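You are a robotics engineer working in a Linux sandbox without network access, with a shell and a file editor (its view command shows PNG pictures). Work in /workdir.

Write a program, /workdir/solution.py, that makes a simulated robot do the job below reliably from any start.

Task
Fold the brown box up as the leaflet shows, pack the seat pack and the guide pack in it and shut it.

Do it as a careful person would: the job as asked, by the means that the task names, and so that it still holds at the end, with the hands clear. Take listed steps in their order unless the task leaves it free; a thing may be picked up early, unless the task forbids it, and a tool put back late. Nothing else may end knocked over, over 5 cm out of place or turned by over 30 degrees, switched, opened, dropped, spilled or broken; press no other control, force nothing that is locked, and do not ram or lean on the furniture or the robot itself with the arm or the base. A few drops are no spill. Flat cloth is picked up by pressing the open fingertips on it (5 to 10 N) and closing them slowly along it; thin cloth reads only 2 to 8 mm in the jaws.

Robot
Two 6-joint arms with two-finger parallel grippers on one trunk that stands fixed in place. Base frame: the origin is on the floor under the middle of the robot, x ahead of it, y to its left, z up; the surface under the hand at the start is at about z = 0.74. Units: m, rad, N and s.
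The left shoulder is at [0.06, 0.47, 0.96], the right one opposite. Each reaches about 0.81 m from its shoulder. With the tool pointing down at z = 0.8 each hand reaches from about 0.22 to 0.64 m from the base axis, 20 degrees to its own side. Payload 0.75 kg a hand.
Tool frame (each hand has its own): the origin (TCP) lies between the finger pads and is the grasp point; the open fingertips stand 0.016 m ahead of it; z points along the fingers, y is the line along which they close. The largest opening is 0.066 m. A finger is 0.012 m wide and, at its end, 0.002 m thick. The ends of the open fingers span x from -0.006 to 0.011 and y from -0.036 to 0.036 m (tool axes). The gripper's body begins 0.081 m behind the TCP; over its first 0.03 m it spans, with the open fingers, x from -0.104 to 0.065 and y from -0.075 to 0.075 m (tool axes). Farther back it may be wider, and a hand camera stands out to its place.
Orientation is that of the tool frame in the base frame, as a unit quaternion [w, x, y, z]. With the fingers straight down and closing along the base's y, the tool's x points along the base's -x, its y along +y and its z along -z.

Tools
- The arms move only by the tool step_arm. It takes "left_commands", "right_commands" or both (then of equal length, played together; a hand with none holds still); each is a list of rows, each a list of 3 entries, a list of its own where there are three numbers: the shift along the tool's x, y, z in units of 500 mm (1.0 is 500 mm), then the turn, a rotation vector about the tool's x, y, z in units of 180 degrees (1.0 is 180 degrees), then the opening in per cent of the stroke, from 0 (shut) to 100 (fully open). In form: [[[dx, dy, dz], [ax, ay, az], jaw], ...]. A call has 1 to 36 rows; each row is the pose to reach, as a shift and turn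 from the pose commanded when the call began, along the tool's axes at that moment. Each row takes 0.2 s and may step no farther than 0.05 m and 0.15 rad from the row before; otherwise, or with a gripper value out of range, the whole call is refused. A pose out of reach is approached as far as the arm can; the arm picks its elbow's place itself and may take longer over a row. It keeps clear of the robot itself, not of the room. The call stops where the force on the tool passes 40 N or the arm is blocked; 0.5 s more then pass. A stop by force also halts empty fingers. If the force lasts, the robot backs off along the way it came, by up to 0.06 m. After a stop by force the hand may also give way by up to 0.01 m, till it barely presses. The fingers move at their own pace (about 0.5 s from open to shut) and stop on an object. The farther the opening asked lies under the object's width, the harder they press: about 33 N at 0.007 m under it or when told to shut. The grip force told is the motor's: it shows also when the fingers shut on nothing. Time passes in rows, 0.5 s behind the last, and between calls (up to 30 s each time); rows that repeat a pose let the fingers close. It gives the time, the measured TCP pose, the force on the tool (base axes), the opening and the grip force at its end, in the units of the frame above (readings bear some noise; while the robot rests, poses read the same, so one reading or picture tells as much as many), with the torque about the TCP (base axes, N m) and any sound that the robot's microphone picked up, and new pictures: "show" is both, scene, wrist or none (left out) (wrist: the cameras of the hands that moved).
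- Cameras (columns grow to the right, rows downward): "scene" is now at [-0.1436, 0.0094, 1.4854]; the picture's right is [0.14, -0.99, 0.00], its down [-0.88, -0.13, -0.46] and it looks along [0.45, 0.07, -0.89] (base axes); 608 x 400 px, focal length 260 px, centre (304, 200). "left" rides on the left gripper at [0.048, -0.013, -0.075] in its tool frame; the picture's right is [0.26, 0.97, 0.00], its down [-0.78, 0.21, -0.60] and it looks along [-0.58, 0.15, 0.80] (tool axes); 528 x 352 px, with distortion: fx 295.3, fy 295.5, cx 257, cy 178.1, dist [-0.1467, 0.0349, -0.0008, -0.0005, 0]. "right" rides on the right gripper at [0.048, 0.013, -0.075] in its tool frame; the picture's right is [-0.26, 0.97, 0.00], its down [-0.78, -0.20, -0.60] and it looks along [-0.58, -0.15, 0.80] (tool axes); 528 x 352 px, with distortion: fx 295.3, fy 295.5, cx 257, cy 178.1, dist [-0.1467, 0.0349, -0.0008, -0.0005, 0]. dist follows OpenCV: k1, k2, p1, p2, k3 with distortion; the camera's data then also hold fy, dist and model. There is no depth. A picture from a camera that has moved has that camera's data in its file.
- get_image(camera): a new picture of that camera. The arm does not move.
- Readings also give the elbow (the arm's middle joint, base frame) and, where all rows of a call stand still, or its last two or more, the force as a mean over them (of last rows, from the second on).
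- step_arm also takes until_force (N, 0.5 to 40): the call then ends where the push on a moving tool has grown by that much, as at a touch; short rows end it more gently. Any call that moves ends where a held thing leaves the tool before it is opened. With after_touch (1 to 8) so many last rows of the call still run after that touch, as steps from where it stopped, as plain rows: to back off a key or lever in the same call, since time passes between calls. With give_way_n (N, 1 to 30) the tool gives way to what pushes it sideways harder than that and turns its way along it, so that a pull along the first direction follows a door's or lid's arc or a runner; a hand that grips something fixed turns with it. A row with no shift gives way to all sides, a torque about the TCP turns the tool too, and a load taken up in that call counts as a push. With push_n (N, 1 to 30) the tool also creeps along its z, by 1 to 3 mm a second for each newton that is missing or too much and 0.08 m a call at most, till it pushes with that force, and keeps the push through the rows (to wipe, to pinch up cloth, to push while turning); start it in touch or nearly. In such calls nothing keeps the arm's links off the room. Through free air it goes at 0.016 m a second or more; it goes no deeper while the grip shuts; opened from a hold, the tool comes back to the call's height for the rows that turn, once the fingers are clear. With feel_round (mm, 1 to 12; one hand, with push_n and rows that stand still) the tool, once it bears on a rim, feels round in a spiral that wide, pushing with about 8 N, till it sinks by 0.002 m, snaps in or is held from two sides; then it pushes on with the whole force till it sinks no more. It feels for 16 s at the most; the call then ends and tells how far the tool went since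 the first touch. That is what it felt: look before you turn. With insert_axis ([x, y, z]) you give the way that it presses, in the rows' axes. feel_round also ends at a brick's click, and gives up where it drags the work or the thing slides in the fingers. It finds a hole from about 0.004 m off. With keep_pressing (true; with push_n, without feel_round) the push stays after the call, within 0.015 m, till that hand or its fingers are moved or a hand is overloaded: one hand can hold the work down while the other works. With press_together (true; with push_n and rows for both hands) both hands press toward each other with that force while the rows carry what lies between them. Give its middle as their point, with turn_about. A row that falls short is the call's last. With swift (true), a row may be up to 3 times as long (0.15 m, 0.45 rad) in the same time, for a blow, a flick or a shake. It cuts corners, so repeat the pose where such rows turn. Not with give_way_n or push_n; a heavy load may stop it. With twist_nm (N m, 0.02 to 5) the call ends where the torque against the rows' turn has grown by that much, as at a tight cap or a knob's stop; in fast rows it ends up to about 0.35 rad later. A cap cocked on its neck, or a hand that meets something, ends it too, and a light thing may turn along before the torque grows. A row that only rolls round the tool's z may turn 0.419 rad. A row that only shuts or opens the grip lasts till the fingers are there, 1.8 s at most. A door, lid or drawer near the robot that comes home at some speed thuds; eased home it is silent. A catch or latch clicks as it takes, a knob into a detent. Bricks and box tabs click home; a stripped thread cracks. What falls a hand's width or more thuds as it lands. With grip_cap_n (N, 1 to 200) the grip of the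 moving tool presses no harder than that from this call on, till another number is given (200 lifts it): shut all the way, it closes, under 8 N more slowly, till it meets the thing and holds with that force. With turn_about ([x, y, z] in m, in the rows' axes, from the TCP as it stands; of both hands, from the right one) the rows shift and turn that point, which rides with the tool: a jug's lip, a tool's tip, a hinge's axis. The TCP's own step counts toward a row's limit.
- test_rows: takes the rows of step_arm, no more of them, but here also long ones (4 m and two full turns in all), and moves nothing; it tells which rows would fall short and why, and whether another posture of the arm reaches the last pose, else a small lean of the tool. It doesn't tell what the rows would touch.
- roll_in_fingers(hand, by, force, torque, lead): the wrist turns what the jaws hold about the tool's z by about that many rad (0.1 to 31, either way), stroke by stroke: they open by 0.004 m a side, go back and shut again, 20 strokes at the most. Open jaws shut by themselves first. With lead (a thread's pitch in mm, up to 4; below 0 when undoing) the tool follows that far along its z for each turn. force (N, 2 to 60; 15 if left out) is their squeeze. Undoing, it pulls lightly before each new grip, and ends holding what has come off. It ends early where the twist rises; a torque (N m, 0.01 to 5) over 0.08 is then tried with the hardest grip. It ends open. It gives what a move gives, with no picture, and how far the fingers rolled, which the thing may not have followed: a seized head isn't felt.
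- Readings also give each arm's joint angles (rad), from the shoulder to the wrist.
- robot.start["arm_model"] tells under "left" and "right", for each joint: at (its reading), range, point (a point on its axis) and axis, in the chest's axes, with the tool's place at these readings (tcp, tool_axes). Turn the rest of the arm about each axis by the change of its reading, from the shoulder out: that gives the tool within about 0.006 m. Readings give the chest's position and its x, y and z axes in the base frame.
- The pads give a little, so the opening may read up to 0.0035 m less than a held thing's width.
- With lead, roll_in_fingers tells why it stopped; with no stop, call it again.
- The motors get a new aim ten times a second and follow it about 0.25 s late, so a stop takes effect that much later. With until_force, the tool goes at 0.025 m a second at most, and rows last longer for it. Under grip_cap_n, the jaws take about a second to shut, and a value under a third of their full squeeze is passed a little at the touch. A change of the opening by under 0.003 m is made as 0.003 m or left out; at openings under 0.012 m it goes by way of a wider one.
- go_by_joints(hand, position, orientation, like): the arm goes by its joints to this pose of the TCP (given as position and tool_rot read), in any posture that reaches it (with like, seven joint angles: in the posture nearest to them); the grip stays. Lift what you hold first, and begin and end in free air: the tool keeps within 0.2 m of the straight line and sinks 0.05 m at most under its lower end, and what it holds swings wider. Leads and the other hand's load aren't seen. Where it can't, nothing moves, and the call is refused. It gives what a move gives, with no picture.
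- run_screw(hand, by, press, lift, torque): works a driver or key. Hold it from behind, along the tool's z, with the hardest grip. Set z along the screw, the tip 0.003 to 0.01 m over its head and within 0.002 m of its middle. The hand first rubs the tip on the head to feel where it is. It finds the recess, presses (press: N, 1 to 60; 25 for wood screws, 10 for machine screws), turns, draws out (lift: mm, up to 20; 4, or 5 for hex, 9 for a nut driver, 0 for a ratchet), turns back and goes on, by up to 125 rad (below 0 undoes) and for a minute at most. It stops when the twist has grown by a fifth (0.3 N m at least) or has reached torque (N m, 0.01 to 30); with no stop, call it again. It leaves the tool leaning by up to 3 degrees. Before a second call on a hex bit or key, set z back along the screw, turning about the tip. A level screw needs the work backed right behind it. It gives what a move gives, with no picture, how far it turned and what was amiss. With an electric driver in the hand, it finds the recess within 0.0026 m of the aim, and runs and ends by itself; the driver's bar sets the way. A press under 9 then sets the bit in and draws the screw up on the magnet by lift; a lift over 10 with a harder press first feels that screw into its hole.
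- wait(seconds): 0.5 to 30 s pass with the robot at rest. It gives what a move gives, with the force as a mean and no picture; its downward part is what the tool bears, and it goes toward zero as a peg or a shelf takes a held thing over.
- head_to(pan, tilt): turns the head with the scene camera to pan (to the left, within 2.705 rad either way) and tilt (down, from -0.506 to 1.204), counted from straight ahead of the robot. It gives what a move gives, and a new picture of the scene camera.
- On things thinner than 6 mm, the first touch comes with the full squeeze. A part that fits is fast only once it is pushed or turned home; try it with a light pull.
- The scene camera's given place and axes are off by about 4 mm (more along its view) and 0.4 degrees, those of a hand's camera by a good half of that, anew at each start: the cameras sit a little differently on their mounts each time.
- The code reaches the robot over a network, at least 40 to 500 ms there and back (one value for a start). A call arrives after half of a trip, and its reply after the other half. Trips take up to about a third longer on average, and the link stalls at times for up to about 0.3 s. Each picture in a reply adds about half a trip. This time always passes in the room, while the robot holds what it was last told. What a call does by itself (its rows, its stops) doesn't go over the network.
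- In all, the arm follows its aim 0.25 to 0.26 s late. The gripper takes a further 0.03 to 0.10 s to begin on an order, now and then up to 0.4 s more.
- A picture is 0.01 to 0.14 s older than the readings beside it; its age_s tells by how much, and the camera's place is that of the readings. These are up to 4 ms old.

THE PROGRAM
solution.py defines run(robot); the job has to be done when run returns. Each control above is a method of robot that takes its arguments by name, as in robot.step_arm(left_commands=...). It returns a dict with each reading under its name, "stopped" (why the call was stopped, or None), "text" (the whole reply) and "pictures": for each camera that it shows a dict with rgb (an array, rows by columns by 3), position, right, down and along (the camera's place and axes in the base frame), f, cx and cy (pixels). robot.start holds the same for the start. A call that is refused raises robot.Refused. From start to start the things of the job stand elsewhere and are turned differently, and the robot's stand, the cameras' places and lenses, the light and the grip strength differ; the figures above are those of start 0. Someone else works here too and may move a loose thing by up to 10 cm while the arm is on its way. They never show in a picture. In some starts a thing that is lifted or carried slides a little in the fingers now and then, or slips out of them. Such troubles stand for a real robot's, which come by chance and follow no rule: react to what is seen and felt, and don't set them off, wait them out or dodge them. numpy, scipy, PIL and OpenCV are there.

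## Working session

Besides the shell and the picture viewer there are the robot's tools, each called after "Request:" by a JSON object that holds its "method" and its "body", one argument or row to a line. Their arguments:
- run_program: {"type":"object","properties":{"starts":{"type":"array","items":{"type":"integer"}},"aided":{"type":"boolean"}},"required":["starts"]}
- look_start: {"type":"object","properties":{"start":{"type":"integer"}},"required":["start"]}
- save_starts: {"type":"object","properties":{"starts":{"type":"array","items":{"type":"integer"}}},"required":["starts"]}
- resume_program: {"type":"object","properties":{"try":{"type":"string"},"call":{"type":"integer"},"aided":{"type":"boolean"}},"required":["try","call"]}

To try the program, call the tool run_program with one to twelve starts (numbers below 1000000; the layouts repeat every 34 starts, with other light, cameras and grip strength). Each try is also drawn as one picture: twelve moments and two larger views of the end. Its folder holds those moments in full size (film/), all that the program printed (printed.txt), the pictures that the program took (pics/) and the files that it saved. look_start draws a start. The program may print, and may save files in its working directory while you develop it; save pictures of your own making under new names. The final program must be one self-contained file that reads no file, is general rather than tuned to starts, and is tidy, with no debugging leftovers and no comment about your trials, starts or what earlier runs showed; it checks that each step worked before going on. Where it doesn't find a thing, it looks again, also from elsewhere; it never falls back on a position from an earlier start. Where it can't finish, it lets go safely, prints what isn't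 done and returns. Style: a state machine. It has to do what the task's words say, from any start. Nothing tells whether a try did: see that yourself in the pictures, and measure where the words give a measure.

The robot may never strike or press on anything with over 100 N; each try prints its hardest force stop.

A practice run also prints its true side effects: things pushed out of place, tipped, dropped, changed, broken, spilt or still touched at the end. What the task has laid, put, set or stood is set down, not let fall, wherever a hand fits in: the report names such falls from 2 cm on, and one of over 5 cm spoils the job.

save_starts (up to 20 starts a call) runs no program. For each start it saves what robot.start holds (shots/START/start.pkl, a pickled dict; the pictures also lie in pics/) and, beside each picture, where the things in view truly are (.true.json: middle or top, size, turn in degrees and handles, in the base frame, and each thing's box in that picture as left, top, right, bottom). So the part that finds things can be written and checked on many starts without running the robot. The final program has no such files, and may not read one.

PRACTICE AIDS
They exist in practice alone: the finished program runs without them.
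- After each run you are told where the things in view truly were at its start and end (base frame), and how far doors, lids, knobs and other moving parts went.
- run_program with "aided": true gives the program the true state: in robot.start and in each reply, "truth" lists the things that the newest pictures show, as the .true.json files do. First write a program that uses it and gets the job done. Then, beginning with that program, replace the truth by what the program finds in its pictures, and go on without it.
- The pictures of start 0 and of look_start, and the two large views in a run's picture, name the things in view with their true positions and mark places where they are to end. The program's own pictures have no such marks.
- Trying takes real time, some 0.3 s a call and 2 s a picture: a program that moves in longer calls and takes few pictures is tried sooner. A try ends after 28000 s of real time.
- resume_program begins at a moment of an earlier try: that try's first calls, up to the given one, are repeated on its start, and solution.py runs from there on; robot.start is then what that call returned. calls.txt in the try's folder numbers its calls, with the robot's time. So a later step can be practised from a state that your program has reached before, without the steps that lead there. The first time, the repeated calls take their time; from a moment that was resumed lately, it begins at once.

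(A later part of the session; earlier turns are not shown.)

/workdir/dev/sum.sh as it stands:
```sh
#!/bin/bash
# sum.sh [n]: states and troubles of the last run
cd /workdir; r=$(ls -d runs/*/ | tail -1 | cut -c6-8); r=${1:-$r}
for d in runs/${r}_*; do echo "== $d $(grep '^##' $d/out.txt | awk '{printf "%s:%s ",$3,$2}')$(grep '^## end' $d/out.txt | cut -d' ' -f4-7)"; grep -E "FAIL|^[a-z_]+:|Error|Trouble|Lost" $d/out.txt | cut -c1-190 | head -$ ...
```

Request:
{"method": "run_program", "body": {
  "starts": [0,6,12,20],
  "aided": true
}}

```text
start 0: the program ran to its end; ended at 133 s after 90 calls; force stops 0; side effects: none; picture: runs/061_start0/film.png
truly, at the start (base frame, m): brown box middle [0.401, -0.208, 0.741], turned 135.0 degrees; seat pack middle [0.349, 0.057, 0.752], turned -95.0 degrees; brown box inside top [0.4, -0.209, 0.743], turned 135.0 degrees; guide pack middle [0.487, 0.136, 0.75], turned -49.0 degrees; brown box back wall middle [0.335, -0.274, 0.741], turned to -0.0 degrees (shut 90.0, open 0.0); brown box left back ear middle [0.409, -0.346, 0.741], turned to 0.0 degrees (shut 90.0, open 0.0); brown box lid middle [0.273, -0.336, 0.741], turned to 0.0 degrees (shut 90.0, open 0.0); brown box left side middle [0.474, -0.281, 0.741], turned to 0.0 degrees (shut 90.0, open 0.0); brown box left lid wing middle [0.337, -0.404, 0.741], turned to 0.0 degrees (shut 90.0, open 0.0); brown box right back ear middle [0.263, -0.201, 0.741], turned to 0.0 degrees (shut 90.0, open 0.0); brown box right side middle [0.329, -0.135, 0.741], turned to 0.0 degrees (shut 90.0, open 0.0); brown box right lid wing middle [0.205, -0.272, 0.741], turned to 0.0 degrees (shut 90.0, open 0.0); brown box front wall middle [0.467,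 -0.142, 0.741], turned to -0.0 degrees (shut 90.0, open 0.0); brown box lid flap middle [0.214, -0.395, 0.741], turned to 0.0 degrees (shut 90.0, open 0.0); brown box left front ear middle [0.542, -0.214, 0.741], turned to -0.0 degrees (shut 90.0, open 0.0); brown box wall top middle [0.485, -0.124, 0.741], turned to -0.0 degrees (shut 90.0, open 0.0)
truly, at the end (base frame, m): brown box middle [0.401, -0.208, 0.741], turned 135.0 degrees; seat pack middle [0.349, 0.057, 0.752], turned -95.0 degrees; brown box inside top [0.4, -0.209, 0.743], turned 135.0 degrees; guide pack middle [0.487, 0.136, 0.75], turned -49.0 degrees; brown box right front ear middle [0.396, -0.068, 0.741], turned to -0.0 degrees (shut 90.0, open 0.0); brown box right side middle [0.329, -0.135, 0.741], turned to 0.0 degrees (shut 90.0, open 0.0); brown box left lid wing middle [0.337, -0.404, 0.741], turned to 0.0 degrees (shut 90.0, open 0.0); brown box lid middle [0.273, -0.336, 0.741], turned to 0.0 degrees (shut 90.0, open 0.0); brown box lid flap middle [0.214, -0.395, 0.741], turned to 0.0 degrees (shut 90.0, open 0.0); brown box right back ear middle [0.263, -0.201, 0.741], turned to 0.0 degrees (shut 90.0, open 0.0); brown box left back ear middle [0.409, -0.346, 0.741], turned to 0.0 degrees (shut 90.0, open 0.0); brown box front wall middle [0.467, -0.142, 0.741], turned to -0.0 degrees (shut 90.0, open 0.0); brown box wall top middle [0.485, -0.124, 0.741], turned to -0.0 degrees (shut 90.0, open 0.0); brown box inner wall middle [0.502, -0.107, 0.741], turned to 0.0 degrees (shut 90.0, open 0.0); brown box back wall middle [0.335, -0.274, 0.741], turned to -0.0 degrees (shut 90.0, open 0.0); brown box right lid wing middle [0.205, -0.272, 0.741], turned to 0.0 degrees (shut 90.0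, open 0.0)
truly, parts that move: brown box back wall turns from 90 (shut) to 0 (open) degrees: -0 at the start, -0 to -0 on the way, -0 at the end; brown box left back ear turns from 90 (shut) to 0 (open) degrees: 0 at the start, 0 to 0 on the way, 0 at the end; brown box lid turns from 90 (shut) to 0 (open) degrees: 0 at the start, 0 to 0 on the way, 0 at the end; brown box left side turns from 90 (shut) to 0 (open) degrees: 0 at the start, 0 to 0 on the way, 0 at the end; brown box left lid wing turns from 90 (shut) to 0 (open) degrees: 0 at the start, 0 to 0 on the way, 0 at the end; brown box right back ear turns from 90 (shut) to 0 (open) degrees: 0 at the start, 0 to 0 on the way, 0 at the end; brown box right side turns from 90 (shut) to 0 (open) degrees: 0 at the start, 0 to 0 on the way, 0 at the end; brown box right lid wing turns from 90 (shut) to 0 (open) degrees: 0 at the start, 0 to 0 on the way, 0 at the end

start 6: the program ran to its end; ended at 1051 s after 475 calls; force stops 3, the hardest at 40 N; side effects: none; picture: runs/061_start6/film.png
truly, at the start (base frame, m): brown box middle [0.425, -0.033, 0.741], turned -150.0 degrees; seat pack middle [0.401, 0.2, 0.752], turned -104.0 degrees; brown box inside top [0.426, -0.034, 0.743], turned -150.0 degrees; guide pack middle [0.525, 0.198, 0.75], turned -83.0 degrees; brown box right side middle [0.336, -0.085, 0.741], turned to 0.0 degrees (shut 90.0, open 0.0); brown box right back ear middle [0.383, -0.165, 0.741], turned to 0.0 degrees (shut 90.0, open 0.0); brown box right front ear middle [0.288, -0.003, 0.741], turned to -0.0 degrees (shut 90.0, open 0.0); brown box back wall middle [0.473, -0.113, 0.741], turned to -0.0 degrees (shut 90.0, open 0.0); brown box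 front wall middle [0.378, 0.048, 0.741], turned to -0.0 degrees (shut 90.0, open 0.0); brown box wall top middle [0.366, 0.069, 0.741], turned to -0.0 degrees (shut 90.0, open 0.0); brown box right lid wing middle [0.438, -0.239, 0.741], turned to 0.0 degrees (shut 90.0, open 0.0); brown box inner wall middle [0.353, 0.09, 0.741], turned to 0.0 degrees (shut 90.0, open 0.0); brown box lid middle [0.517, -0.189, 0.741], turned to 0.0 degrees (shut 90.0, open 0.0); brown box left side middle [0.514, 0.019, 0.741], turned to 0.0 degrees (shut 90.0, open 0.0); brown box left front ear middle [0.466, 0.102, 0.741], turned to -0.0 degrees (shut 90.0, open 0.0); brown box left back ear middle [0.561, -0.061, 0.741], turned to 0.0 degrees (shut 90.0, open 0.0)
truly, at the end (base frame, m): brown box middle [0.373, -0.095, 0.783], turned 180.0 degrees; seat pack middle [0.409, 0.248, 0.752], turned -90.0 degrees; brown box inside top [0.373, -0.098, 0.783], turned 180.0 degrees; guide pack middle [0.487, 0.278, 0.75], turned -90.0 degrees; brown box lid flap middle [0.372, -0.347, 0.742], turned to 0.3 degrees (shut 90.0, open 0.0); brown box wall top middle [0.373, -0.038, 0.869], turned to 45.4 degrees (shut 90.0, open 0.0); brown box front wall middle [0.373, -0.036, 0.845], turned to 53.0 degrees (shut 90.0, open 0.0); brown box lid middle [0.372, -0.264, 0.742], turned to -0.6 degrees (shut 90.0, open 0.0); brown box right lid wing middle [0.279, -0.266, 0.742], turned to 0.1 degrees (shut 90.0, open 0.0); brown box inner wall middle [0.373, -0.059, 0.863], turned to 70.5 degrees (shut 90.0, open 0.0); brown box right front ear middle [0.317, -0.052, 0.842], turned to 86.7 degrees (shut 90.0, open 0.0); brown box left front ear middle [0.429, -0.052, 0.843], turned to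 85.3 degrees (shut 90.0, open 0.0); brown box left lid wing middle [0.466, -0.266, 0.742], turned to 0.2 degrees (shut 90.0, open 0.0); brown box right back ear middle [0.314, -0.166, 0.761], turned to 86.1 degrees (shut 90.0, open 0.0); brown box back wall middle [0.372, -0.176, 0.742], turned to 35.5 degrees (shut 90.0, open 0.0); brown box left back ear middle [0.432, -0.166, 0.762], turned to 86.7 degrees (shut 90.0, open 0.0)
truly, parts that move: brown box right side turns from 90 (shut) to 0 (open) degrees: 0 at the start, 0 to 143.8 on the way, 86.2 at the end; brown box right back ear turns from 90 (shut) to 0 (open) degrees: 0 at the start, -22 to 145.9 on the way, 86.1 at the end; brown box right front ear turns from 90 (shut) to 0 (open) degrees: -0 at the start, -22 to 146.4 on the way, 86.7 at the end; brown box back wall turns from 90 (shut) to 0 (open) degrees: -0 at the start, -0.9 to 81.1 on the way, 35.5 at the end; brown box front wall turns from 90 (shut) to 0 (open) degrees: -0 at the start, -3.8 to 91.6 on the way, 53 at the end; brown box wall top turns from 90 (shut) to 0 (open) degrees: -0 at the start, -0 to 79.8 on the way, 45.4 at the end; brown box right lid wing turns from 90 (shut) to 0 (open) degrees: 0 at the start, 0 to 0.1 on the way, 0.1 at the end; brown box inner wall turns from 90 (shut) to 0 (open) degrees: 0 at the start, 0 to 120.6 on the way, 70.5 at the end

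start 12: the program ran to its end; ended at 1111 s after 565 calls; force stops 1, the hardest at 40 N; side effects: none; picture: runs/061_start12/film.png
truly, at the start (base frame, m): brown box middle [0.529, -0.181, 0.741], turned 2.0 degrees; seat pack middle [0.43, 0.244, 0.752], turned 84.0 degrees; brown box inside top [0.529, -0.179, 0.743], turned 2.0 degrees; guide pack middle [0.548, 0.283, 0.75], turned 121.0 degrees; brown box left back ear middle [0.422, -0.093, 0.741], turned to 0.0 degrees (shut 90.0, open 0.0); brown box left side middle [0.426, -0.185, 0.741], turned to 0.0 degrees (shut 90.0, open 0.0); brown box left lid wing middle [0.428, -0.001, 0.741], turned to 0.0 degrees (shut 90.0, open 0.0); brown box left front ear middle [0.43, -0.281, 0.741], turned to -0.0 degrees (shut 90.0, open 0.0); brown box back wall middle [0.525, -0.088, 0.741], turned to -0.0 degrees (shut 90.0, open 0.0); brown box lid flap middle [0.518, 0.083, 0.741], turned to 0.0 degrees (shut 90.0, open 0.0); brown box lid middle [0.521, 0.0, 0.741], turned to 0.0 degrees (shut 90.0, open 0.0); brown box front wall middle [0.533, -0.274, 0.741], turned to -0.0 degrees (shut 90.0, open 0.0); brown box wall top middle [0.534, -0.299, 0.741], turned to -0.0 degrees (shut 90.0, open 0.0); brown box inner wall middle [0.535, -0.324, 0.741], turned to 0.0 degrees (shut 90.0, open 0.0); brown box right back ear middle [0.628, -0.084, 0.741], turned to 0.0 degrees (shut 90.0, open 0.0); brown box right side middle [0.632, -0.177, 0.741], turned to 0.0 degrees (shut 90.0, open 0.0)
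truly, at the end (base frame, m): brown box middle [0.376, -0.063, 0.741], turned -176.0 degrees; seat pack middle [0.43, 0.244, 0.752], turned 84.0 degrees; brown box inside top [0.376, -0.065, 0.743], turned -176.0 degrees; guide pack middle [0.548, 0.283, 0.75], turned 121.0 degrees; brown box lid flap middle [0.395, -0.327, 0.742], turned to 0.1 degrees (shut 90.0, open 0.0); brown box right lid wing middle [0.296, -0.253, 0.742], turned to 0.5 degrees (shut 90.0, open 0.0); brown box lid middle [0.389, -0.244, 0.742], turned to 0.0 degrees (shut 90.0, open 0.0); brown box left lid wing middle [0.482, -0.24, 0.742], turned to 0.5 degrees (shut 90.0, open 0.0); brown box wall top middle [0.369, 0.034, 0.779], turned to 57.3 degrees (shut 90.0, open 0.0); brown box inner wall middle [0.37, 0.015, 0.794], turned to 35.2 degrees (shut 90.0, open 0.0); brown box right back ear middle [0.322, -0.137, 0.764], turned to 86.1 degrees (shut 90.0, open 0.0); brown box back wall middle [0.383, -0.156, 0.741], turned to 0.0 degrees (shut 90.0, open 0.0); brown box front wall middle [0.37, 0.022, 0.759], turned to 52.3 degrees (shut 90.0, open 0.0); brown box left back ear middle [0.44, -0.128, 0.765], turned to 85.6 degrees (shut 90.0, open 0.0); brown box right front ear middle [0.315, 0.003, 0.765], turned to 86.9 degrees (shut 90.0, open 0.0); brown box left front ear middle [0.427, 0.011, 0.766], turned to 87.2 degrees (shut 90.0, open 0.0)
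truly, parts that move: brown box left back ear turns from 90 (shut) to 0 (open) degrees: 0 at the start, -13.1 to 145.9 on the way, 85.6 at the end; brown box left side turns from 90 (shut) to 0 (open) degrees: 0 at the start, 0 to 140.6 on the way, 84.2 at the end; brown box left lid wing turns from 90 (shut) to 0 (open) degrees: 0 at the start, 0 to 1 on the way, 0.5 at the end; brown box left front ear turns from 90 (shut) to 0 (open) degrees: -0 at the start, -13.1 to 146.4 on the way, 87.2 at the end; brown box back wall turns from 90 (shut) to 0 (open) degrees: -0 at the start, -0.9 to 1.2 on the way, 0 at the end; brown box lid flap turns from 90 (shut) to 0 (open) degrees: 0 at the start, 0 to 0.1 on the way, 0.1 at the end; brown box lid turns from 90 (shut) to 0 (open) degrees: 0 at the start, -0.3 to 0.3 on the way, 0 at the end; brown box front wall turns from 90 (shut) to 0 (open) degrees: -0 at the start, -3.5 to 91.3 on the way, 52.3 at the end

start 20: the program ran to its end; ended at 149 s after 117 calls; force stops 0; side effects: none; picture: runs/061_start20/film.png
truly, at the start (base frame, m): brown box middle [0.342, -0.165, 0.741], turned 15.0 degrees; seat pack middle [0.316, 0.238, 0.752], turned -174.0 degrees; brown box inside top [0.342, -0.163, 0.743], turned 15.0 degrees; guide pack middle [0.436, 0.153, 0.75], turned -103.0 degrees; brown box left side middle [0.243, -0.192, 0.741], turned to 0.0 degrees (shut 90.0, open 0.0); brown box front wall middle [0.367, -0.255, 0.741], turned to -0.0 degrees (shut 90.0, open 0.0); brown box back wall middle [0.318, -0.075, 0.741], turned to -0.0 degrees (shut 90.0, open 0.0); brown box lid flap middle [0.273, 0.09, 0.741], turned to 0.0 degrees (shut 90.0, open 0.0); brown box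 left front ear middle [0.268, -0.284, 0.741], turned to -0.0 degrees (shut 90.0, open 0.0); brown box left back ear middle [0.219, -0.103, 0.741], turned to 0.0 degrees (shut 90.0, open 0.0); brown box wall top middle [0.374, -0.279, 0.741], turned to -0.0 degrees (shut 90.0, open 0.0); brown box lid middle [0.295, 0.01, 0.741], turned to 0.0 degrees (shut 90.0, open 0.0); brown box right side middle [0.442, -0.138, 0.741], turned to 0.0 degrees (shut 90.0, open 0.0); brown box inner wall middle [0.38, -0.303, 0.741], turned to 0.0 degrees (shut 90.0, open 0.0); brown box right lid wing middle [0.384, 0.037, 0.741], turned to 0.0 degrees (shut 90.0, open 0.0); brown box left lid wing middle [0.204, -0.012, 0.741], turned to 0.0 degrees (shut 90.0, open 0.0)
truly, at the end (base frame, m): brown box middle [0.342, -0.165, 0.741], turned 15.0 degrees; seat pack middle [0.316, 0.238, 0.752], turned -174.0 degrees; brown box inside top [0.342, -0.163, 0.743], turned 15.0 degrees; guide pack middle [0.436, 0.153, 0.75], turned -103.0 degrees; brown box lid middle [0.295, 0.01, 0.741], turned to 0.0 degrees (shut 90.0, open 0.0); brown box right lid wing middle [0.384, 0.037, 0.741], turned to 0.0 degrees (shut 90.0, open 0.0); brown box back wall middle [0.318, -0.075, 0.741], turned to -0.0 degrees (shut 90.0, open 0.0); brown box right back ear middle [0.417, -0.048, 0.741], turned to 0.0 degrees (shut 90.0, open 0.0); brown box lid flap middle [0.273, 0.09, 0.741], turned to 0.0 degrees (shut 90.0, open 0.0); brown box left lid wing middle [0.204, -0.012, 0.741], turned to 0.0 degrees (shut 90.0, open 0.0); brown box left back ear middle [0.219, -0.103, 0.741], turned to 0.0 degrees (shut 90.0, open 0.0); brown box right side middle [0.442, -0.138, 0.741], turned to 0.0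 degrees (shut 90.0, open 0.0); brown box left side middle [0.243, -0.192, 0.741], turned to 0.0 degrees (shut 90.0, open 0.0); brown box left front ear middle [0.268, -0.284, 0.741], turned to -0.0 degrees (shut 90.0, open 0.0); brown box inner wall middle [0.38, -0.303, 0.741], turned to 0.0 degrees (shut 90.0, open 0.0); brown box wall top middle [0.374, -0.279, 0.741], turned to -0.0 degrees (shut 90.0, open 0.0)
truly, parts that move: brown box left side turns from 90 (shut) to 0 (open) degrees: 0 at the start, 0 to 0 on the way, 0 at the end; brown box front wall turns from 90 (shut) to 0 (open) degrees: -0 at the start, -0 to -0 on the way, -0 at the end; brown box back wall turns from 90 (shut) to 0 (open) degrees: -0 at the start, -0 to -0 on the way, -0 at the end; brown box lid flap turns from 90 (shut) to 0 (open) degrees: 0 at the start, 0 to 0 on the way, 0 at the end; brown box left front ear turns from 90 (shut) to 0 (open) degrees: -0 at the start, -0 to -0 on the way, -0 at the end; brown box left back ear turns from 90 (shut) to 0 (open) degrees: 0 at the start, 0 to 0 on the way, 0 at the end; brown box wall top turns from 90 (shut) to 0 (open) degrees: -0 at the start, -0 to -0 on the way, -0 at the end; brown box lid turns from 90 (shut) to 0 (open) degrees: 0 at the start, 0 to 0 on the way, 0 at the end
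```

```bash
cd /workdir; dev/sum.sh
```

```text
== runs/061_start0 look:0 calibrate:5 recover:23 look:25 calibrate:28 recover:37 look:39 calibrate:42 recover:60 look:62 calibrate:65 recover:74 look:76 calibrate:79 90:end t 132 real 124
 v 23 calibrate brown sl FAIL 0.74/310 s2 moved[0 0 0] err[9.2 0.2 0.2]  |  
calibrate: the brown box is not where it was
 v 37 calibrate brown sl FAIL 0.74/390 s0 moved[0 0 0] err[9.4 0.3 0.3]  |  
calibrate: the brown box is not where it was
 v 60 calibrate brown sl FAIL 0.74/309 s1 moved[0 0 0] err[9.6 0.3 0.2]  |  
calibrate: the brown box is not where it was
 v 74 calibrate brown sl FAIL 0.74/382 s0 moved[0 0 0] err[9.8 0.2 0.2]  |  
calibrate: the brown box is not where it was
== runs/061_start12 look:0 calibrate:5 clear_table:49 turn_blank:52 raise_sides:111 recover:162 look:169 raise_sides:171 fold_ears:194 crease_front:244 roll_front:267 recover:289 look:298 crease_front:300 roll_front:301 latch_front:318 recover:345 look:348 crease_front:350 roll_front:361 latch_front:378 recover:405 look:408 crease_front:410 roll_front:411 latch_front:424 recover:449 look:452 crease_front:454 roll_front:465 latch_front:480 recover:507 look:510 crease_front:512 roll_front:523 latch_front:538 565:end t 1111 real 1640
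raise_sides: the right hand was stopped: stopped in row 2 (right hand): the force on the tool passed its limit at 40 N (the readings are from after the stop); the commanded pose is now the m
roll_front: the right hand was stopped: stopped in row 1 (left hand): the held thing left the tool; the commanded pose is now the measured one
latch_front: the front wall has not latched
latch_front: the front wall has not latched
latch_front: the front wall has not latched
latch_front: the front wall has not latched
latch_front: the front wall has not latched
== runs/061_start20 look:0 calibrate:5 recover:23 look:25 calibrate:28 recover:46 look:48 calibrate:51 recover:69 look:71 calibrate:74 recover:92 look:94 calibrate:97 117:end t 149 real 152
 v 23 calibrate brown sl FAIL 0.64/352 s1 moved[0 0 0] err[1.5 -2.0 -0.3]  |  
calibrate: the brown box is not where it was
 v 46 calibrate brown sl FAIL 0.62/346 s0 moved[0 0 0] err[2.1 -2.2 -0.4]  |  
calibrate: the brown box is not where it was
 v 69 calibrate brown sl FAIL 0.61/355 s0 moved[0 0 0] err[2.3 -2.4 -0.4]  |  
calibrate: the brown box is not where it was
 v 92 calibrate brown sl FAIL 0.66/357 s1 moved[0 0 0] err[2.5 -2.5 -0.3]  |  
calibrate: the brown box is not where it was
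== runs/061_start6 look:0 calibrate:5 clear_table:49 turn_blank:74 raise_sides:74 recover:149 look:156 raise_sides:158 fold_ears:180 recover:185 look:192 fold_ears:194 crease_front:244 recover:249 look:255 crease_front:257 roll_front:280 latch_front:306 recover:333 look:336 crease_front:338 roll_front:352 latch_front:365 crease_back:386 recover:400 look:403 recover:415 look:418 recover:430 look:433 recover:445 look:448 recover:460 look:463 475:end t 1051 real 1347
raise_sides: the right hand was stopped: stopped in row 4 (right hand): the force on the tool passed its limit at 40 N (the readings are from after the stop); the commanded pose is now the m
fold_ears: the right hand was stopped: stopped in row 4 (right hand): the force on the tool passed its limit at 40 N (the readings are from after the stop); the commanded pose is now the mea
crease_front: the right hand was stopped: stopped in row 3 (right hand): the force on the tool passed its limit at 40 N (the readings are from after the stop); the commanded pose is now the 
latch_front: the front wall has not latched
 v 400 crease_back.survey brown slr FAIL 0.39/646 s61 moved[0 0 0] err[11.4 -14.9 0.1] front 90/53 top 76/45 inner 104/70 back 0/36 | fe+ 85 fe- 87 tilt 35 
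crease_back: the brown box is not where it was
 v 403 recover.survey brown slr FAIL 0.39/686 s80 moved[0 0 0] err[11.4 -14.9 0.1] front 90/53 top 76/45 inner 104/70 back 0/36 |  tilt 35 
 v 406 look.find brown s FAIL 0.36/306 s3 moved[0 0 0] err[-20.7 -180.8 172.0] front 90/53 top 76/45 inner 104/70 back 40/36 |  tilt 35 
```

```bash
cd /workdir; grep -E "^ v" runs/061_start0/out.txt | head -10; grep -E "^ v" runs/061_start20/out.txt | head -10;  grep -E "^ v" runs/055_start20/out.txt | head -18; cat dev/vt.py
```

```text
 v 3 look.find brown s ok 0.80/253 s1 moved[-2 -1 -1] err[8.5 3.1 0.2]  |  
 v 4 look.find seat  s ok 1.00/54 s0 moved[-0 -1 -5] err[6.7 1.9 -0.1]  |  
 v 5 look.find guide s ok 0.94/50 s0 moved[-2 -2 11] err[3.4 1.6 0.3]  |  
 v 8 calibrate brown sl ok 0.77/227 s0 moved[0 -0 0] err[8.8 2.8 0.2]  |  
 v 11 calibrate brown sl ok 0.82/306 s0 moved[0 0 0] err[9.0 3.1 0.2]  |  
 v 14 calibrate brown sl ok 0.76/407 s1 moved[0 -3 -0] err[9.4 0.6 0.1]  |  
 v 17 calibrate brown sl ok 0.83/322 s1 moved[-0 0 0] err[9.2 0.7 0.2]  |  
 v 20 calibrate brown sl ok 0.81/279 s0 moved[-0 -0 0] err[9.2 0.2 0.2]  |  
 v 23 calibrate brown sl FAIL 0.74/310 s2 moved[0 0 0] err[9.2 0.2 0.2]  |  
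 v 28 look.find brown s ok 0.80/252 s0 moved[-1 0 -1] err[9.4 0.4 0.4]  |  
 v 3 look.find brown s ok 0.75/258 s2 moved[-6 5 -1] err[-0.3 1.8 -0.1]  |  
 v 4 look.find seat  s ok 1.00/54 s0 moved[1 -3 -24] err[0.9 3.0 0.4]  |  
 v 5 look.find guide s ok 0.94/50 s0 moved[-1 -2 17] err[-1.5 1.0 -0.2]  |  
 v 8 calibrate brown sl ok 0.78/297 s1 moved[-1 -0 -0] err[-0.9 1.4 -0.2]  |  
 v 11 calibrate brown sl ok 0.81/369 s2 moved[1 -3 -0] err[0.2 -1.2 -0.3]  |  
 v 14 calibrate brown sl ok 0.79/373 s1 moved[1 -1 -0] err[1.2 -2.1 -0.3]  |  
 v 17 calibrate brown sl ok 0.81/358 s0 moved[0 0 -0] err[1.5 -1.9 -0.3]  |  
 v 20 calibrate brown sl ok 0.80/280 s0 moved[0 -0 -0] err[1.5 -2.0 -0.3]  |  
 v 23 calibrate brown sl FAIL 0.64/352 s1 moved[0 0 0] err[1.5 -2.0 -0.3]  |  
 v 28 look.find brown s ok 0.75/257 s0 moved[-4 1 -1] err[1.7 -1.8 -0.3]  |  
 v 3 look.find brown s ok 0.75/258 s2 moved[-6 5 -1] err[-0.3 1.8 -0.1]  |  
 v 4 look.find guide s ok 0.94/50 s0 moved[-1 -2 17] err[-1.4 0.5 -0.2]  |  
 v 5 look.find seat  s ok 1.00/54 s0 moved[1 -3 -24] err[0.6 2.8 0.2]  |  
 v 8 _run_module_as_main.calibrate brown sl ok 0.78/298 s1 moved[-1 -0 -0] err[-1.0 1.3 -0.2]  |  
 v 11 _run_module_as_main.calibrate brown sl ok 0.82/363 s2 moved[1 -2 -0] err[0.1 -1.0 -0.3]  |  
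 v 14 _run_module_as_main.calibrate brown sl ok 0.79/375 s1 moved[1 -1 -0] err[1.2 -2.1 -0.3]  |  
 v 17 _run_module_as_main.calibrate brown sl ok 0.81/358 s0 moved[0 0 0] err[1.3 -2.1 -0.3]  |  
 v 20 _run_module_as_main.calibrate brown sl ok 0.81/278 s0 moved[0 -0 -0] err[1.3 -2.1 -0.3]  |  
 v 23 _run_module_as_main.calibrate brown sl ok 0.66/352 s1 moved[0 -0 0] err[1.4 -2.3 -0.3]  |  
 v 26 _run_module_as_main.calibrate brown sl ok 0.78/343 s0 moved[-0 -0 0] err[1.2 -2.4 -0.3]  |  
 v 30 _run_module_as_main.calibrate brown sr ok 0.74/324 s5 moved[-2 -0 -0] err[-0.7 -2.6 -0.4]  |  
 v 33 _run_module_as_main.calibrate brown sr ok 0.74/347 s1 moved[-1 -0 -0] err[-1.3 -2.8 -0.4]  |  
 v 36 _run_module_as_main.calibrate brown sr ok 0.73/368 s1 moved[-1 -0 -0] err[-2.1 -3.1 -0.5]  |  
 v 39 _run_module_as_main.calibrate brown sr ok 0.76/325 s0 moved[-0 -0 -0] err[-2.6 -3.2 -0.6]  |  
 v 42 _run_module_as_main.calibrate brown sr ok 0.71/265 s0 moved[-0 -0 -0] err[-2.7 -3.2 -0.6]  |  
 v 45 _run_module_as_main.calibrate brown sr ok 0.74/326 s0 moved[-0 0 -0] err[-2.8 -3.2 -0.6]  |  
 v 48 _run_module_as_main.calibrate brown sr ok 0.75/309 s0 moved[-0 -0 -0] err[-3.0 -3.2 -0.6]  |  
 v 50 _run_module_as_main.clear_table guide s ok 0.92/50 s1 moved[1 -5 -0] err[-0.4 -4.2 -0.4]  |  
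"""helpers for offline vision tests"""
import sys,pickle,json,glob,time,os
from PIL import Image
for f in ('a_base','b_arm','c_sight'): exec(compile(open('/workdir/src/%s.py'%f).read(),f,'exec'))
np.set_printoptions(suppress=True,linewidth=200,precision=2)
NAMES={'front':'front wall','top':'wall top','inner':'inner wall','back':'back wall','lid':'lid','flap':'lid flap','side+':'left side','side-':'right side','front ear+':'left front ear','front ear-':'right front ear','back ear+':'left back ear','back ear-':'right back ear','wing+':'left lid wing','wing-':'right lid wing'}
def loadlog(d):
    out=[]
    with open(d+'/log.pkl','rb') as f:
        while True:
            try: out.append(pickle.load(f))
            except EOFError: return out
def true_box(truth,box):
    T={t['name'].replace('brown box ',''):t for t in truth}
    if 'brown box' not in T: return box
    b=T['brown box']; out=box.placed(b['centre'][0],b['centre'][1],b['yaw']-180).but({k:T[n]['now'] for k,n in NAMES.items() if n in T}).but({'z':.7415})
    A=[];B=[]
    for k,n in NAMES.items():
        if n in T and k in('front','back','side+','side-'): A.append(box.panels[k]['pivot']); B.append(T[n]['pivot'])
    if len(A)>=3:
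        A=np.array(A+[[0,0,0]]);B=np.array(B+[b['centre']]); R=Rotation.align_vectors(B-B.mean(0),A-A.mean(0))[0].as_matrix(); t=B.mean(0)-R@A.mean(0)
        y=np.degrees(np.arctan2(R[1,0],R[0,0])); out=out.placed(t[0],t[1],out['yaw']+np.clip(wrap(y-out['yaw'],180),-.5,.5))
    return out.but({'yaw':wrap(out['yaw'],180)})
def overlay(view,thing,rgb=None):
    s=view.score; base=np.dstack([view.light]*3)*.7; base[...,0]+=np.maximum(s,0)*70; base[...,1]+=np.maximum(-s,0)*50; base[...,2]+=(s==0)*70
    im=np.clip(base,0,255).astype(np.uint8).copy(); o,P,px,n=view.outline(thing)
    if len(P)>3:
        miss,clear,known=view.edges(px,n,3)
        for p,m,c,k in zip(px,miss,clear,known): cv2.circle(im,tuple(np.round(p*16).astype(int).tolist()),14,(255,255,0) if c>.3 and abs(m)<2 else (255,0,255) if k else (0,0,0),-1,cv2.LINE_AA,4)
    return im
def sheet(ims,cols=3,out='/tmp/a.png',scale=1):
    H=max(i.shape[0] for i in ims); W=max(i.shape[1] for i in ims); ims=[np.pad(i,((0,H-i.shape[0]),(0,W-i.shape[1]),(0,0))) for i in ims]; ims+=[ims[0]*0]*(-len(ims)%cols)
    im=np.vstack([np.hstack(ims[i:i+cols]) for i in range(0,len(ims),cols)]); Image.fromarray(cv2.resize(im,None,fx=scale,fy=scale,interpolation=cv2.INTER_AREA)).save(out)
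```

```bash
cd /workdir; sed -n '/^## 74 raise_sides/,/^## 194/p' runs/061_start6/out.txt | cut -c1-170
```

```text
## 74 raise_sides t 116 real 113  
  m 75 press.approach r[-2.0 -68.2 36.7] e[-2 -1 -5] F[1 2 -6] w66.0  
 v 77 press.approach brown sr ok 0.96/270 s0 moved[0 0 -0] err[1.5 2.8 0.3]  |  
  m 78 slide.press r[0.3 -58.5 2.1] e[0 1 0] F[-2 -1 -10] w64.7  
  m 79 slide.drag r[-95.3 -106.9 1.7] e[-2 -1 -0] F[1 1 -21] w65.8 box[394 -111 6]  
  m 80 slide.drag r[-95.6 -106.9 1.7] e[-0 -0 -0] F[0 0 -14] w65.8  
 v 81 slide.drag brown s ok 0.97/199 s0 moved[-1 4 5] err[2.5 2.7 0.1]  |  
  m 82 slide.drag r[-9.0 -65.5 1.5] e[-3 -2 -0] F[0 3 -11] w66.0 box[394 -115 2]  
  m 83 slide.drag r[-9.0 -65.4 1.5] e[0 0 -0] F[0 0 -15] w66.0  
 v 84 slide.drag brown s ok 0.99/200 s0 moved[-1 -0 2] err[2.7 2.9 0.2]  |  
  m 85 slide.lift r[-6.0 -61.4 70.8] e[-1 1 -1] F[-0 -2 7] w66.0  
 v 87 raise_sides.slide brown sr ok 0.99/318 s0 moved[-0 -0 0] err[2.6 2.8 0.2]  |  
  m 88 pinch.approach r[95.9 -23.7 27.7] e[-1 -4 -2] F[2 1 -5] w66.0  
 v 90 pinch.approach brown sr ok 0.94/322 s0 moved[0 0 0] err[2.8 2.9 0.3]  |  
  m 91 raise_sides.pinch r[93.7 -20.3 -0.4] e[-2 -0 -0] F[2 0 -14] w66.0  
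  m 92 raise_sides.pinch r[89.7 -20.7 -0.5] e[-3 -1 -0] F[-3 1 -21] w62.7 box[392 -115 2]  
  m 93 raise_sides.pinch r[86.9 -21.3 6.9] e[-5 -1 -1] F[0 3 -16] w61.4 box[390 -115 1] side+ 21 
  m 94 raise_sides.pinch r[80.5 -22.1 17.3] e[-4 -2 -1] F[1 4 -14] w55.4 side+ 55 
  m 95 raise_sides.pinch r[88.8 -19.7 101.1] e[-0 0 -1] F[-2 -1 5] w65.8 side+ 24 
 v 97 raise_sides.pinch brown sr ok 0.99/316 s0 moved[-4 1 -1] err[2.5 2.9 0.2]  |  
  m 98 pinch.approach r[93.6 -19.6 47.5] e[0 0 0] F[2 1 -11] w65.8  
 v 100 pinch.approach brown sr ok 0.99/303 s0 moved[0 -0 -0] err[2.6 2.9 0.2]  |  
  m 101 raise_sides.pinch r[92.6 -21.7 0.2] e[0 -2 -0] F[2 1 -16] w66.0  
  m 102 raise_sides.pinch r[89.4 -21.9 0.5] e[-0 -2 0] F[-2 1 -19] w59.3  
  m 103 raise_sides.pinch r[86.5 -22.3 7.3] e[-0 -2 -1] F[0 2 -10] w55.4 side+ 47 
  m 104 raise_sides.pinch r[76.6 -23.4 13.7] e[-1 -3 -2] F[-2 1 -7] w40.8 side+ 89 
  m 105 raise_sides.pinch r[69.0 -23.6 8.5] e[0 -4 -1] F[-3 0 -9] w22.9 side+ 115 
  m 106 raise_sides.pinch r[85.2 -20.4 101.1] e[-1 -0 -1] F[-1 -1 4] w65.5 box[387 -115 1] side+ 59 
 v 108 raise_sides.pinch brown sr ok 0.99/312 s2 moved[-3 -0 -0] err[3.1 2.6 0.3]  |  
  m 109 pinch.approach r[73.0 -19.5 67.4] e[-3 1 -0] F[1 1 -4] w65.5  
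 v 111 pinch.approach brown sr ok 0.99/306 s0 moved[-0 0 -0] err[3.1 2.7 0.3]  |  
  m 112 raise_sides.pinch r[74.6 -21.2 0.3] e[-0 -1 -0] F[2 1 -15] w65.8  
  m 113 raise_sides.pinch r[70.1 -21.0 0.3] e[-1 -1 -0] F[1 0 -15] w56.4 side+ 62 
  m 114 raise_sides.pinch r[61.1 -21.8 5.1] e[0 -2 -1] F[3 2 -14] w39.0 side+ 104 
  m 115 raise_sides.pinch r[54.8 -22.9 10.5] e[0 -3 -1] F[-4 0 1] w30.4 side+ 130 
  m 116 raise_sides.pinch r[52.8 -23.1 9.6] e[1 -3 -0] F[-1 2 -9] w25.5 side+ 138 fe+ -8 be+ -8 
  m 118 raise_sides.pinch r[68.7 -20.5 101.1] e[0 -1 -1] F[-2 -1 4] w66.0 box[384 -116 1] side+ 84 fe+ -0 be+ -0 
 v 120 raise_sides.pinch brown sr ok 0.99/313 s5 moved[-3 -1 -0] err[3.1 2.5 0.2]  |  
  m 121 pinch.approach r[-97.7 -21.6 30.7] e[-1 -2 1] F[1 2 -10] w66.0  
 v 123 pinch.approach brown sr ok 0.99/228 s1 moved[0 -0 -0] err[3.2 2.4 0.2]  |  
  m 124 raise_sides.pinch r[-94.6 -20.2 -0.6] e[1 -0 -1] F[-2 -0 -18] w66.0  
  m 125 raise_sides.pinch r[-94.0 -20.6 -0.3] e[-1 -1 0] F[5 -1 -20] w62.7  
  m 126 raise_sides.pinch r[-89.1 -22.2 7.3] e[3 -2 -1] F[3 0 -5] w61.1 box[386 -117 2] side- 22 
  m 127 raise_sides.pinch r[-81.6 -21.9 17.8] e[3 -2 -0] F[6 -0 -2] w55.6 side- 54 
  m 128 raise_sides.pinch r[-88.6 -19.1 101.9] e[0 1 0] F[2 1 -7] w65.8 side- 23 
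 v 130 raise_sides.pinch brown sr ok 1.00/183 s1 moved[2 -1 1] err[3.1 2.7 0.2]  |  
  m 131 pinch.approach r[-93.2 -19.2 47.9] e[0 1 0] F[1 2 -13] w65.8  
 v 133 pinch.approach brown sr ok 0.99/183 s1 moved[0 -0 0] err[3.4 2.6 0.2]  |  
  m 134 raise_sides.pinch r[-93.0 -20.9 -0.1] e[-1 -1 -0] F[-3 -1 -13] w66.0  
  m 135 raise_sides.pinch r[-91.2 -21.4 0.1] e[-2 -1 0] F[2 -1 -17] w59.8  
  m 136 raise_sides.pinch r[-88.9 -21.1 7.1] e[-2 -1 -1] F[2 -2 4] w56.4 side- 45 
  m 137 raise_sides.pinch r[-78.4 -21.3 14.1] e[-1 -1 -1] F[4 -0 0] w41.3 side- 88 
  m 138 raise_sides.pinch r[-70.2 -21.2 8.3] e[-2 -1 -1] F[4 -0 -4] w20.8 side- 118 
  m 139 raise_sides.pinch r[-86.4 -19.3 101.8] e[-0 1 0] F[2 1 -5] w65.5 box[389 -116 1] side- 60 
 v 141 raise_sides.pinch brown sr ok 0.96/183 s1 moved[2 1 -0] err[3.1 2.7 0.3]  |  
  m 142 pinch.approach r[-75.3 -20.7 68.5] e[1 -1 1] F[1 1 -10] w65.5  
 v 144 pinch.approach brown sr ok 0.97/180 s0 moved[0 0 0] err[3.2 2.8 0.4]  |  
  m 145 raise_sides.pinch r[-74.9 -21.0 -0.4] e[-0 -1 -1] F[-2 -0 -16] w66.0  
  m 146 raise_sides.pinch r[-72.7 -22.0 -0.2] e[-2 -2 0] F[-3 -1 -15] w57.2 box[386 -117 2] side- 62 
  m 147 raise_sides.pinch r[-64.1 -21.7 5.3] e[-4 -2 -0] F[1 -0 1] w39.5 side- 104 
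  m 148 raise_sides.pinch r[-56.3 -21.4 10.4] e[-2 -1 -1] F[6 0 -2] w28.6 side- 135 
  m 149 raise_sides.pinch r[-56.3 -20.2 12.5] e[-5 -0 3] F[-0 -0 -1] w27.6 box[389 -116 2] side- 129 STOP stopped in row 4 (right hand): the force on the tool passed 
raise_sides: the right hand was stopped: stopped in row 4 (right hand): the force on the tool passed its limit at 40 N (the readings are from after the stop); the command
## 149 recover t 306 real 326  
  m 150 let_go.release r[-24.8 -18.0 58.3] e[3 1 5] F[-1 -2 7] w33.3 box[427 -116 -0] side- 74 
  m 151 let_go.lift r[-23.0 -16.9 187.5] e[2 1 9] F[-0 -2 7] w33.3  
  m 152 survey.watch l[-42.4 319.5 203.5] e[-0 -2 5] F[1 -1 -2] w65.8  
  m 153 survey.watch r[-59.6 -319.1 201.5] e[2 -1 3] F[-2 -2 -1] w66.0  
 v 156 recover.survey brown slr ok 0.99/643 s11 moved[37 -0 -2] err[2.0 2.6 -0.1]  |  
## 156 look t 318 real 340  
## 158 raise_sides t 324 real 343  
  m 159 press.approach r[-1.0 -17.4 40.3] e[-1 -0 -1] F[1 2 -7] w66.0  
 v 161 press.approach brown sr ok 0.99/220 s0 moved[1 0 -0] err[2.2 3.1 0.3]  |  
  m 162 slide.press r[-0.6 -10.6 1.7] e[-1 -1 -0] F[-0 0 -13] w65.8  
  m 163 slide.drag r[-29.5 -10.7 1.6] e[1 -3 -0] F[-3 3 -19] w66.0 box[398 -116 1]  
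  m 164 slide.drag r[-29.8 -10.8 1.6] e[-0 -0 -0] F[-0 0 -13] w66.0  
 v 165 slide.drag brown s ok 0.96/137 s0 moved[-0 -0 1] err[1.9 3.1 0.2]  |  
  m 166 slide.lift r[-1.3 -10.2 70.9] e[-1 0 -1] F[-2 -3 8] w66.0  
 v 168 raise_sides.slide brown sr ok 0.98/241 s0 moved[-0 -0 0] err[2.3 3.0 0.5]  |  
  m 169 pinch.approach r[-73.5 -19.8 72.1] e[-1 0 0] F[2 2 -11] w60.1  
 v 171 pinch.approach brown sr ok 0.95/176 s1 moved[0 -0 -0] err[2.3 2.9 0.4]  |  
  m 172 raise_sides.pinch r[-71.9 -21.5 0.6] e[-0 -2 0] F[-2 0 -16] w60.3  
  m 173 raise_sides.pinch r[-68.3 -22.2 0.7] e[-2 -2 0] F[-0 0 -19] w49.4 box[396 -117 1]  
  m 174 raise_sides.pinch r[-63.7 -21.8 6.1] e[-3 -2 -0] F[-0 -1 -2] w39.3 side- 106 
  m 175 raise_sides.pinch r[-56.7 -21.1 11.7] e[-3 -1 -0] F[5 -0 2] w30.4 side- 131 
  m 176 raise_sides.pinch r[-54.5 -21.2 10.4] e[-3 -1 0] F[6 1 -4] w26.0 side- 140 fe- -11 be- -11 
  m 178 raise_sides.pinch r[-68.3 -20.3 102.0] e[-0 -0 -0] F[2 2 -6] w66.0 box[400 -116 1] side- 86 
 v 180 raise_sides.pinch brown sr ok 0.78/248 s3 moved[2 1 0] err[1.8 2.8 0.3] side- 93/86 fe- 4/-10 be- -0/-10 |  
## 180 fold_ears t 393 real 428  
  m 181 press.approach r[-1.7 -17.2 41.0] e[-2 -0 -0] F[1 1 0] w66.0  
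 v 183 press.approach brown sr ok 0.94/231 s0 moved[0 -0 -0] err[2.0 2.7 0.3] side- 91/86 fe- 5/-10 be- -0/-10 |  
  m 184 slide.press r[0.3 -9.7 1.8] e[0 0 -0] F[-1 -1 -12] w65.8  
  m 185 slide.drag r[-5.4 -27.1 1.8] e[9 59 -0] F[1 1 -8] w65.8 box[396 -133 1]  STOP stopped in row 4 (right hand): the force on the tool passed 
fold_ears: the right hand was stopped: stopped in row 4 (right hand): the force on the tool passed its limit at 40 N (the readings are from after the stop); the commanded
## 185 recover t 403 real 438  
  m 186 let_go.release r[-2.2 -31.6 58.6] e[3 4 8] F[1 1 -8] w66.0  
  m 187 let_go.lift r[0.5 -29.6 188.2] e[3 2 10] F[0 -0 0] w66.0  
  m 188 survey.watch l[-51.9 321.8 202.8] e[2 0 4] F[1 -2 -4] w65.8  
  m 189 survey.watch r[-68.3 -316.8 203.4] e[2 2 5] F[-1 -2 -6] w66.0  
 v 192 recover.survey brown slr ok 0.92/689 s13 moved[-6 -17 0] err[0.5 2.7 0.6] fe- 6/-10 |  
## 192 look t 414 real 452  
## 194 fold_ears t 420 real 456  
```

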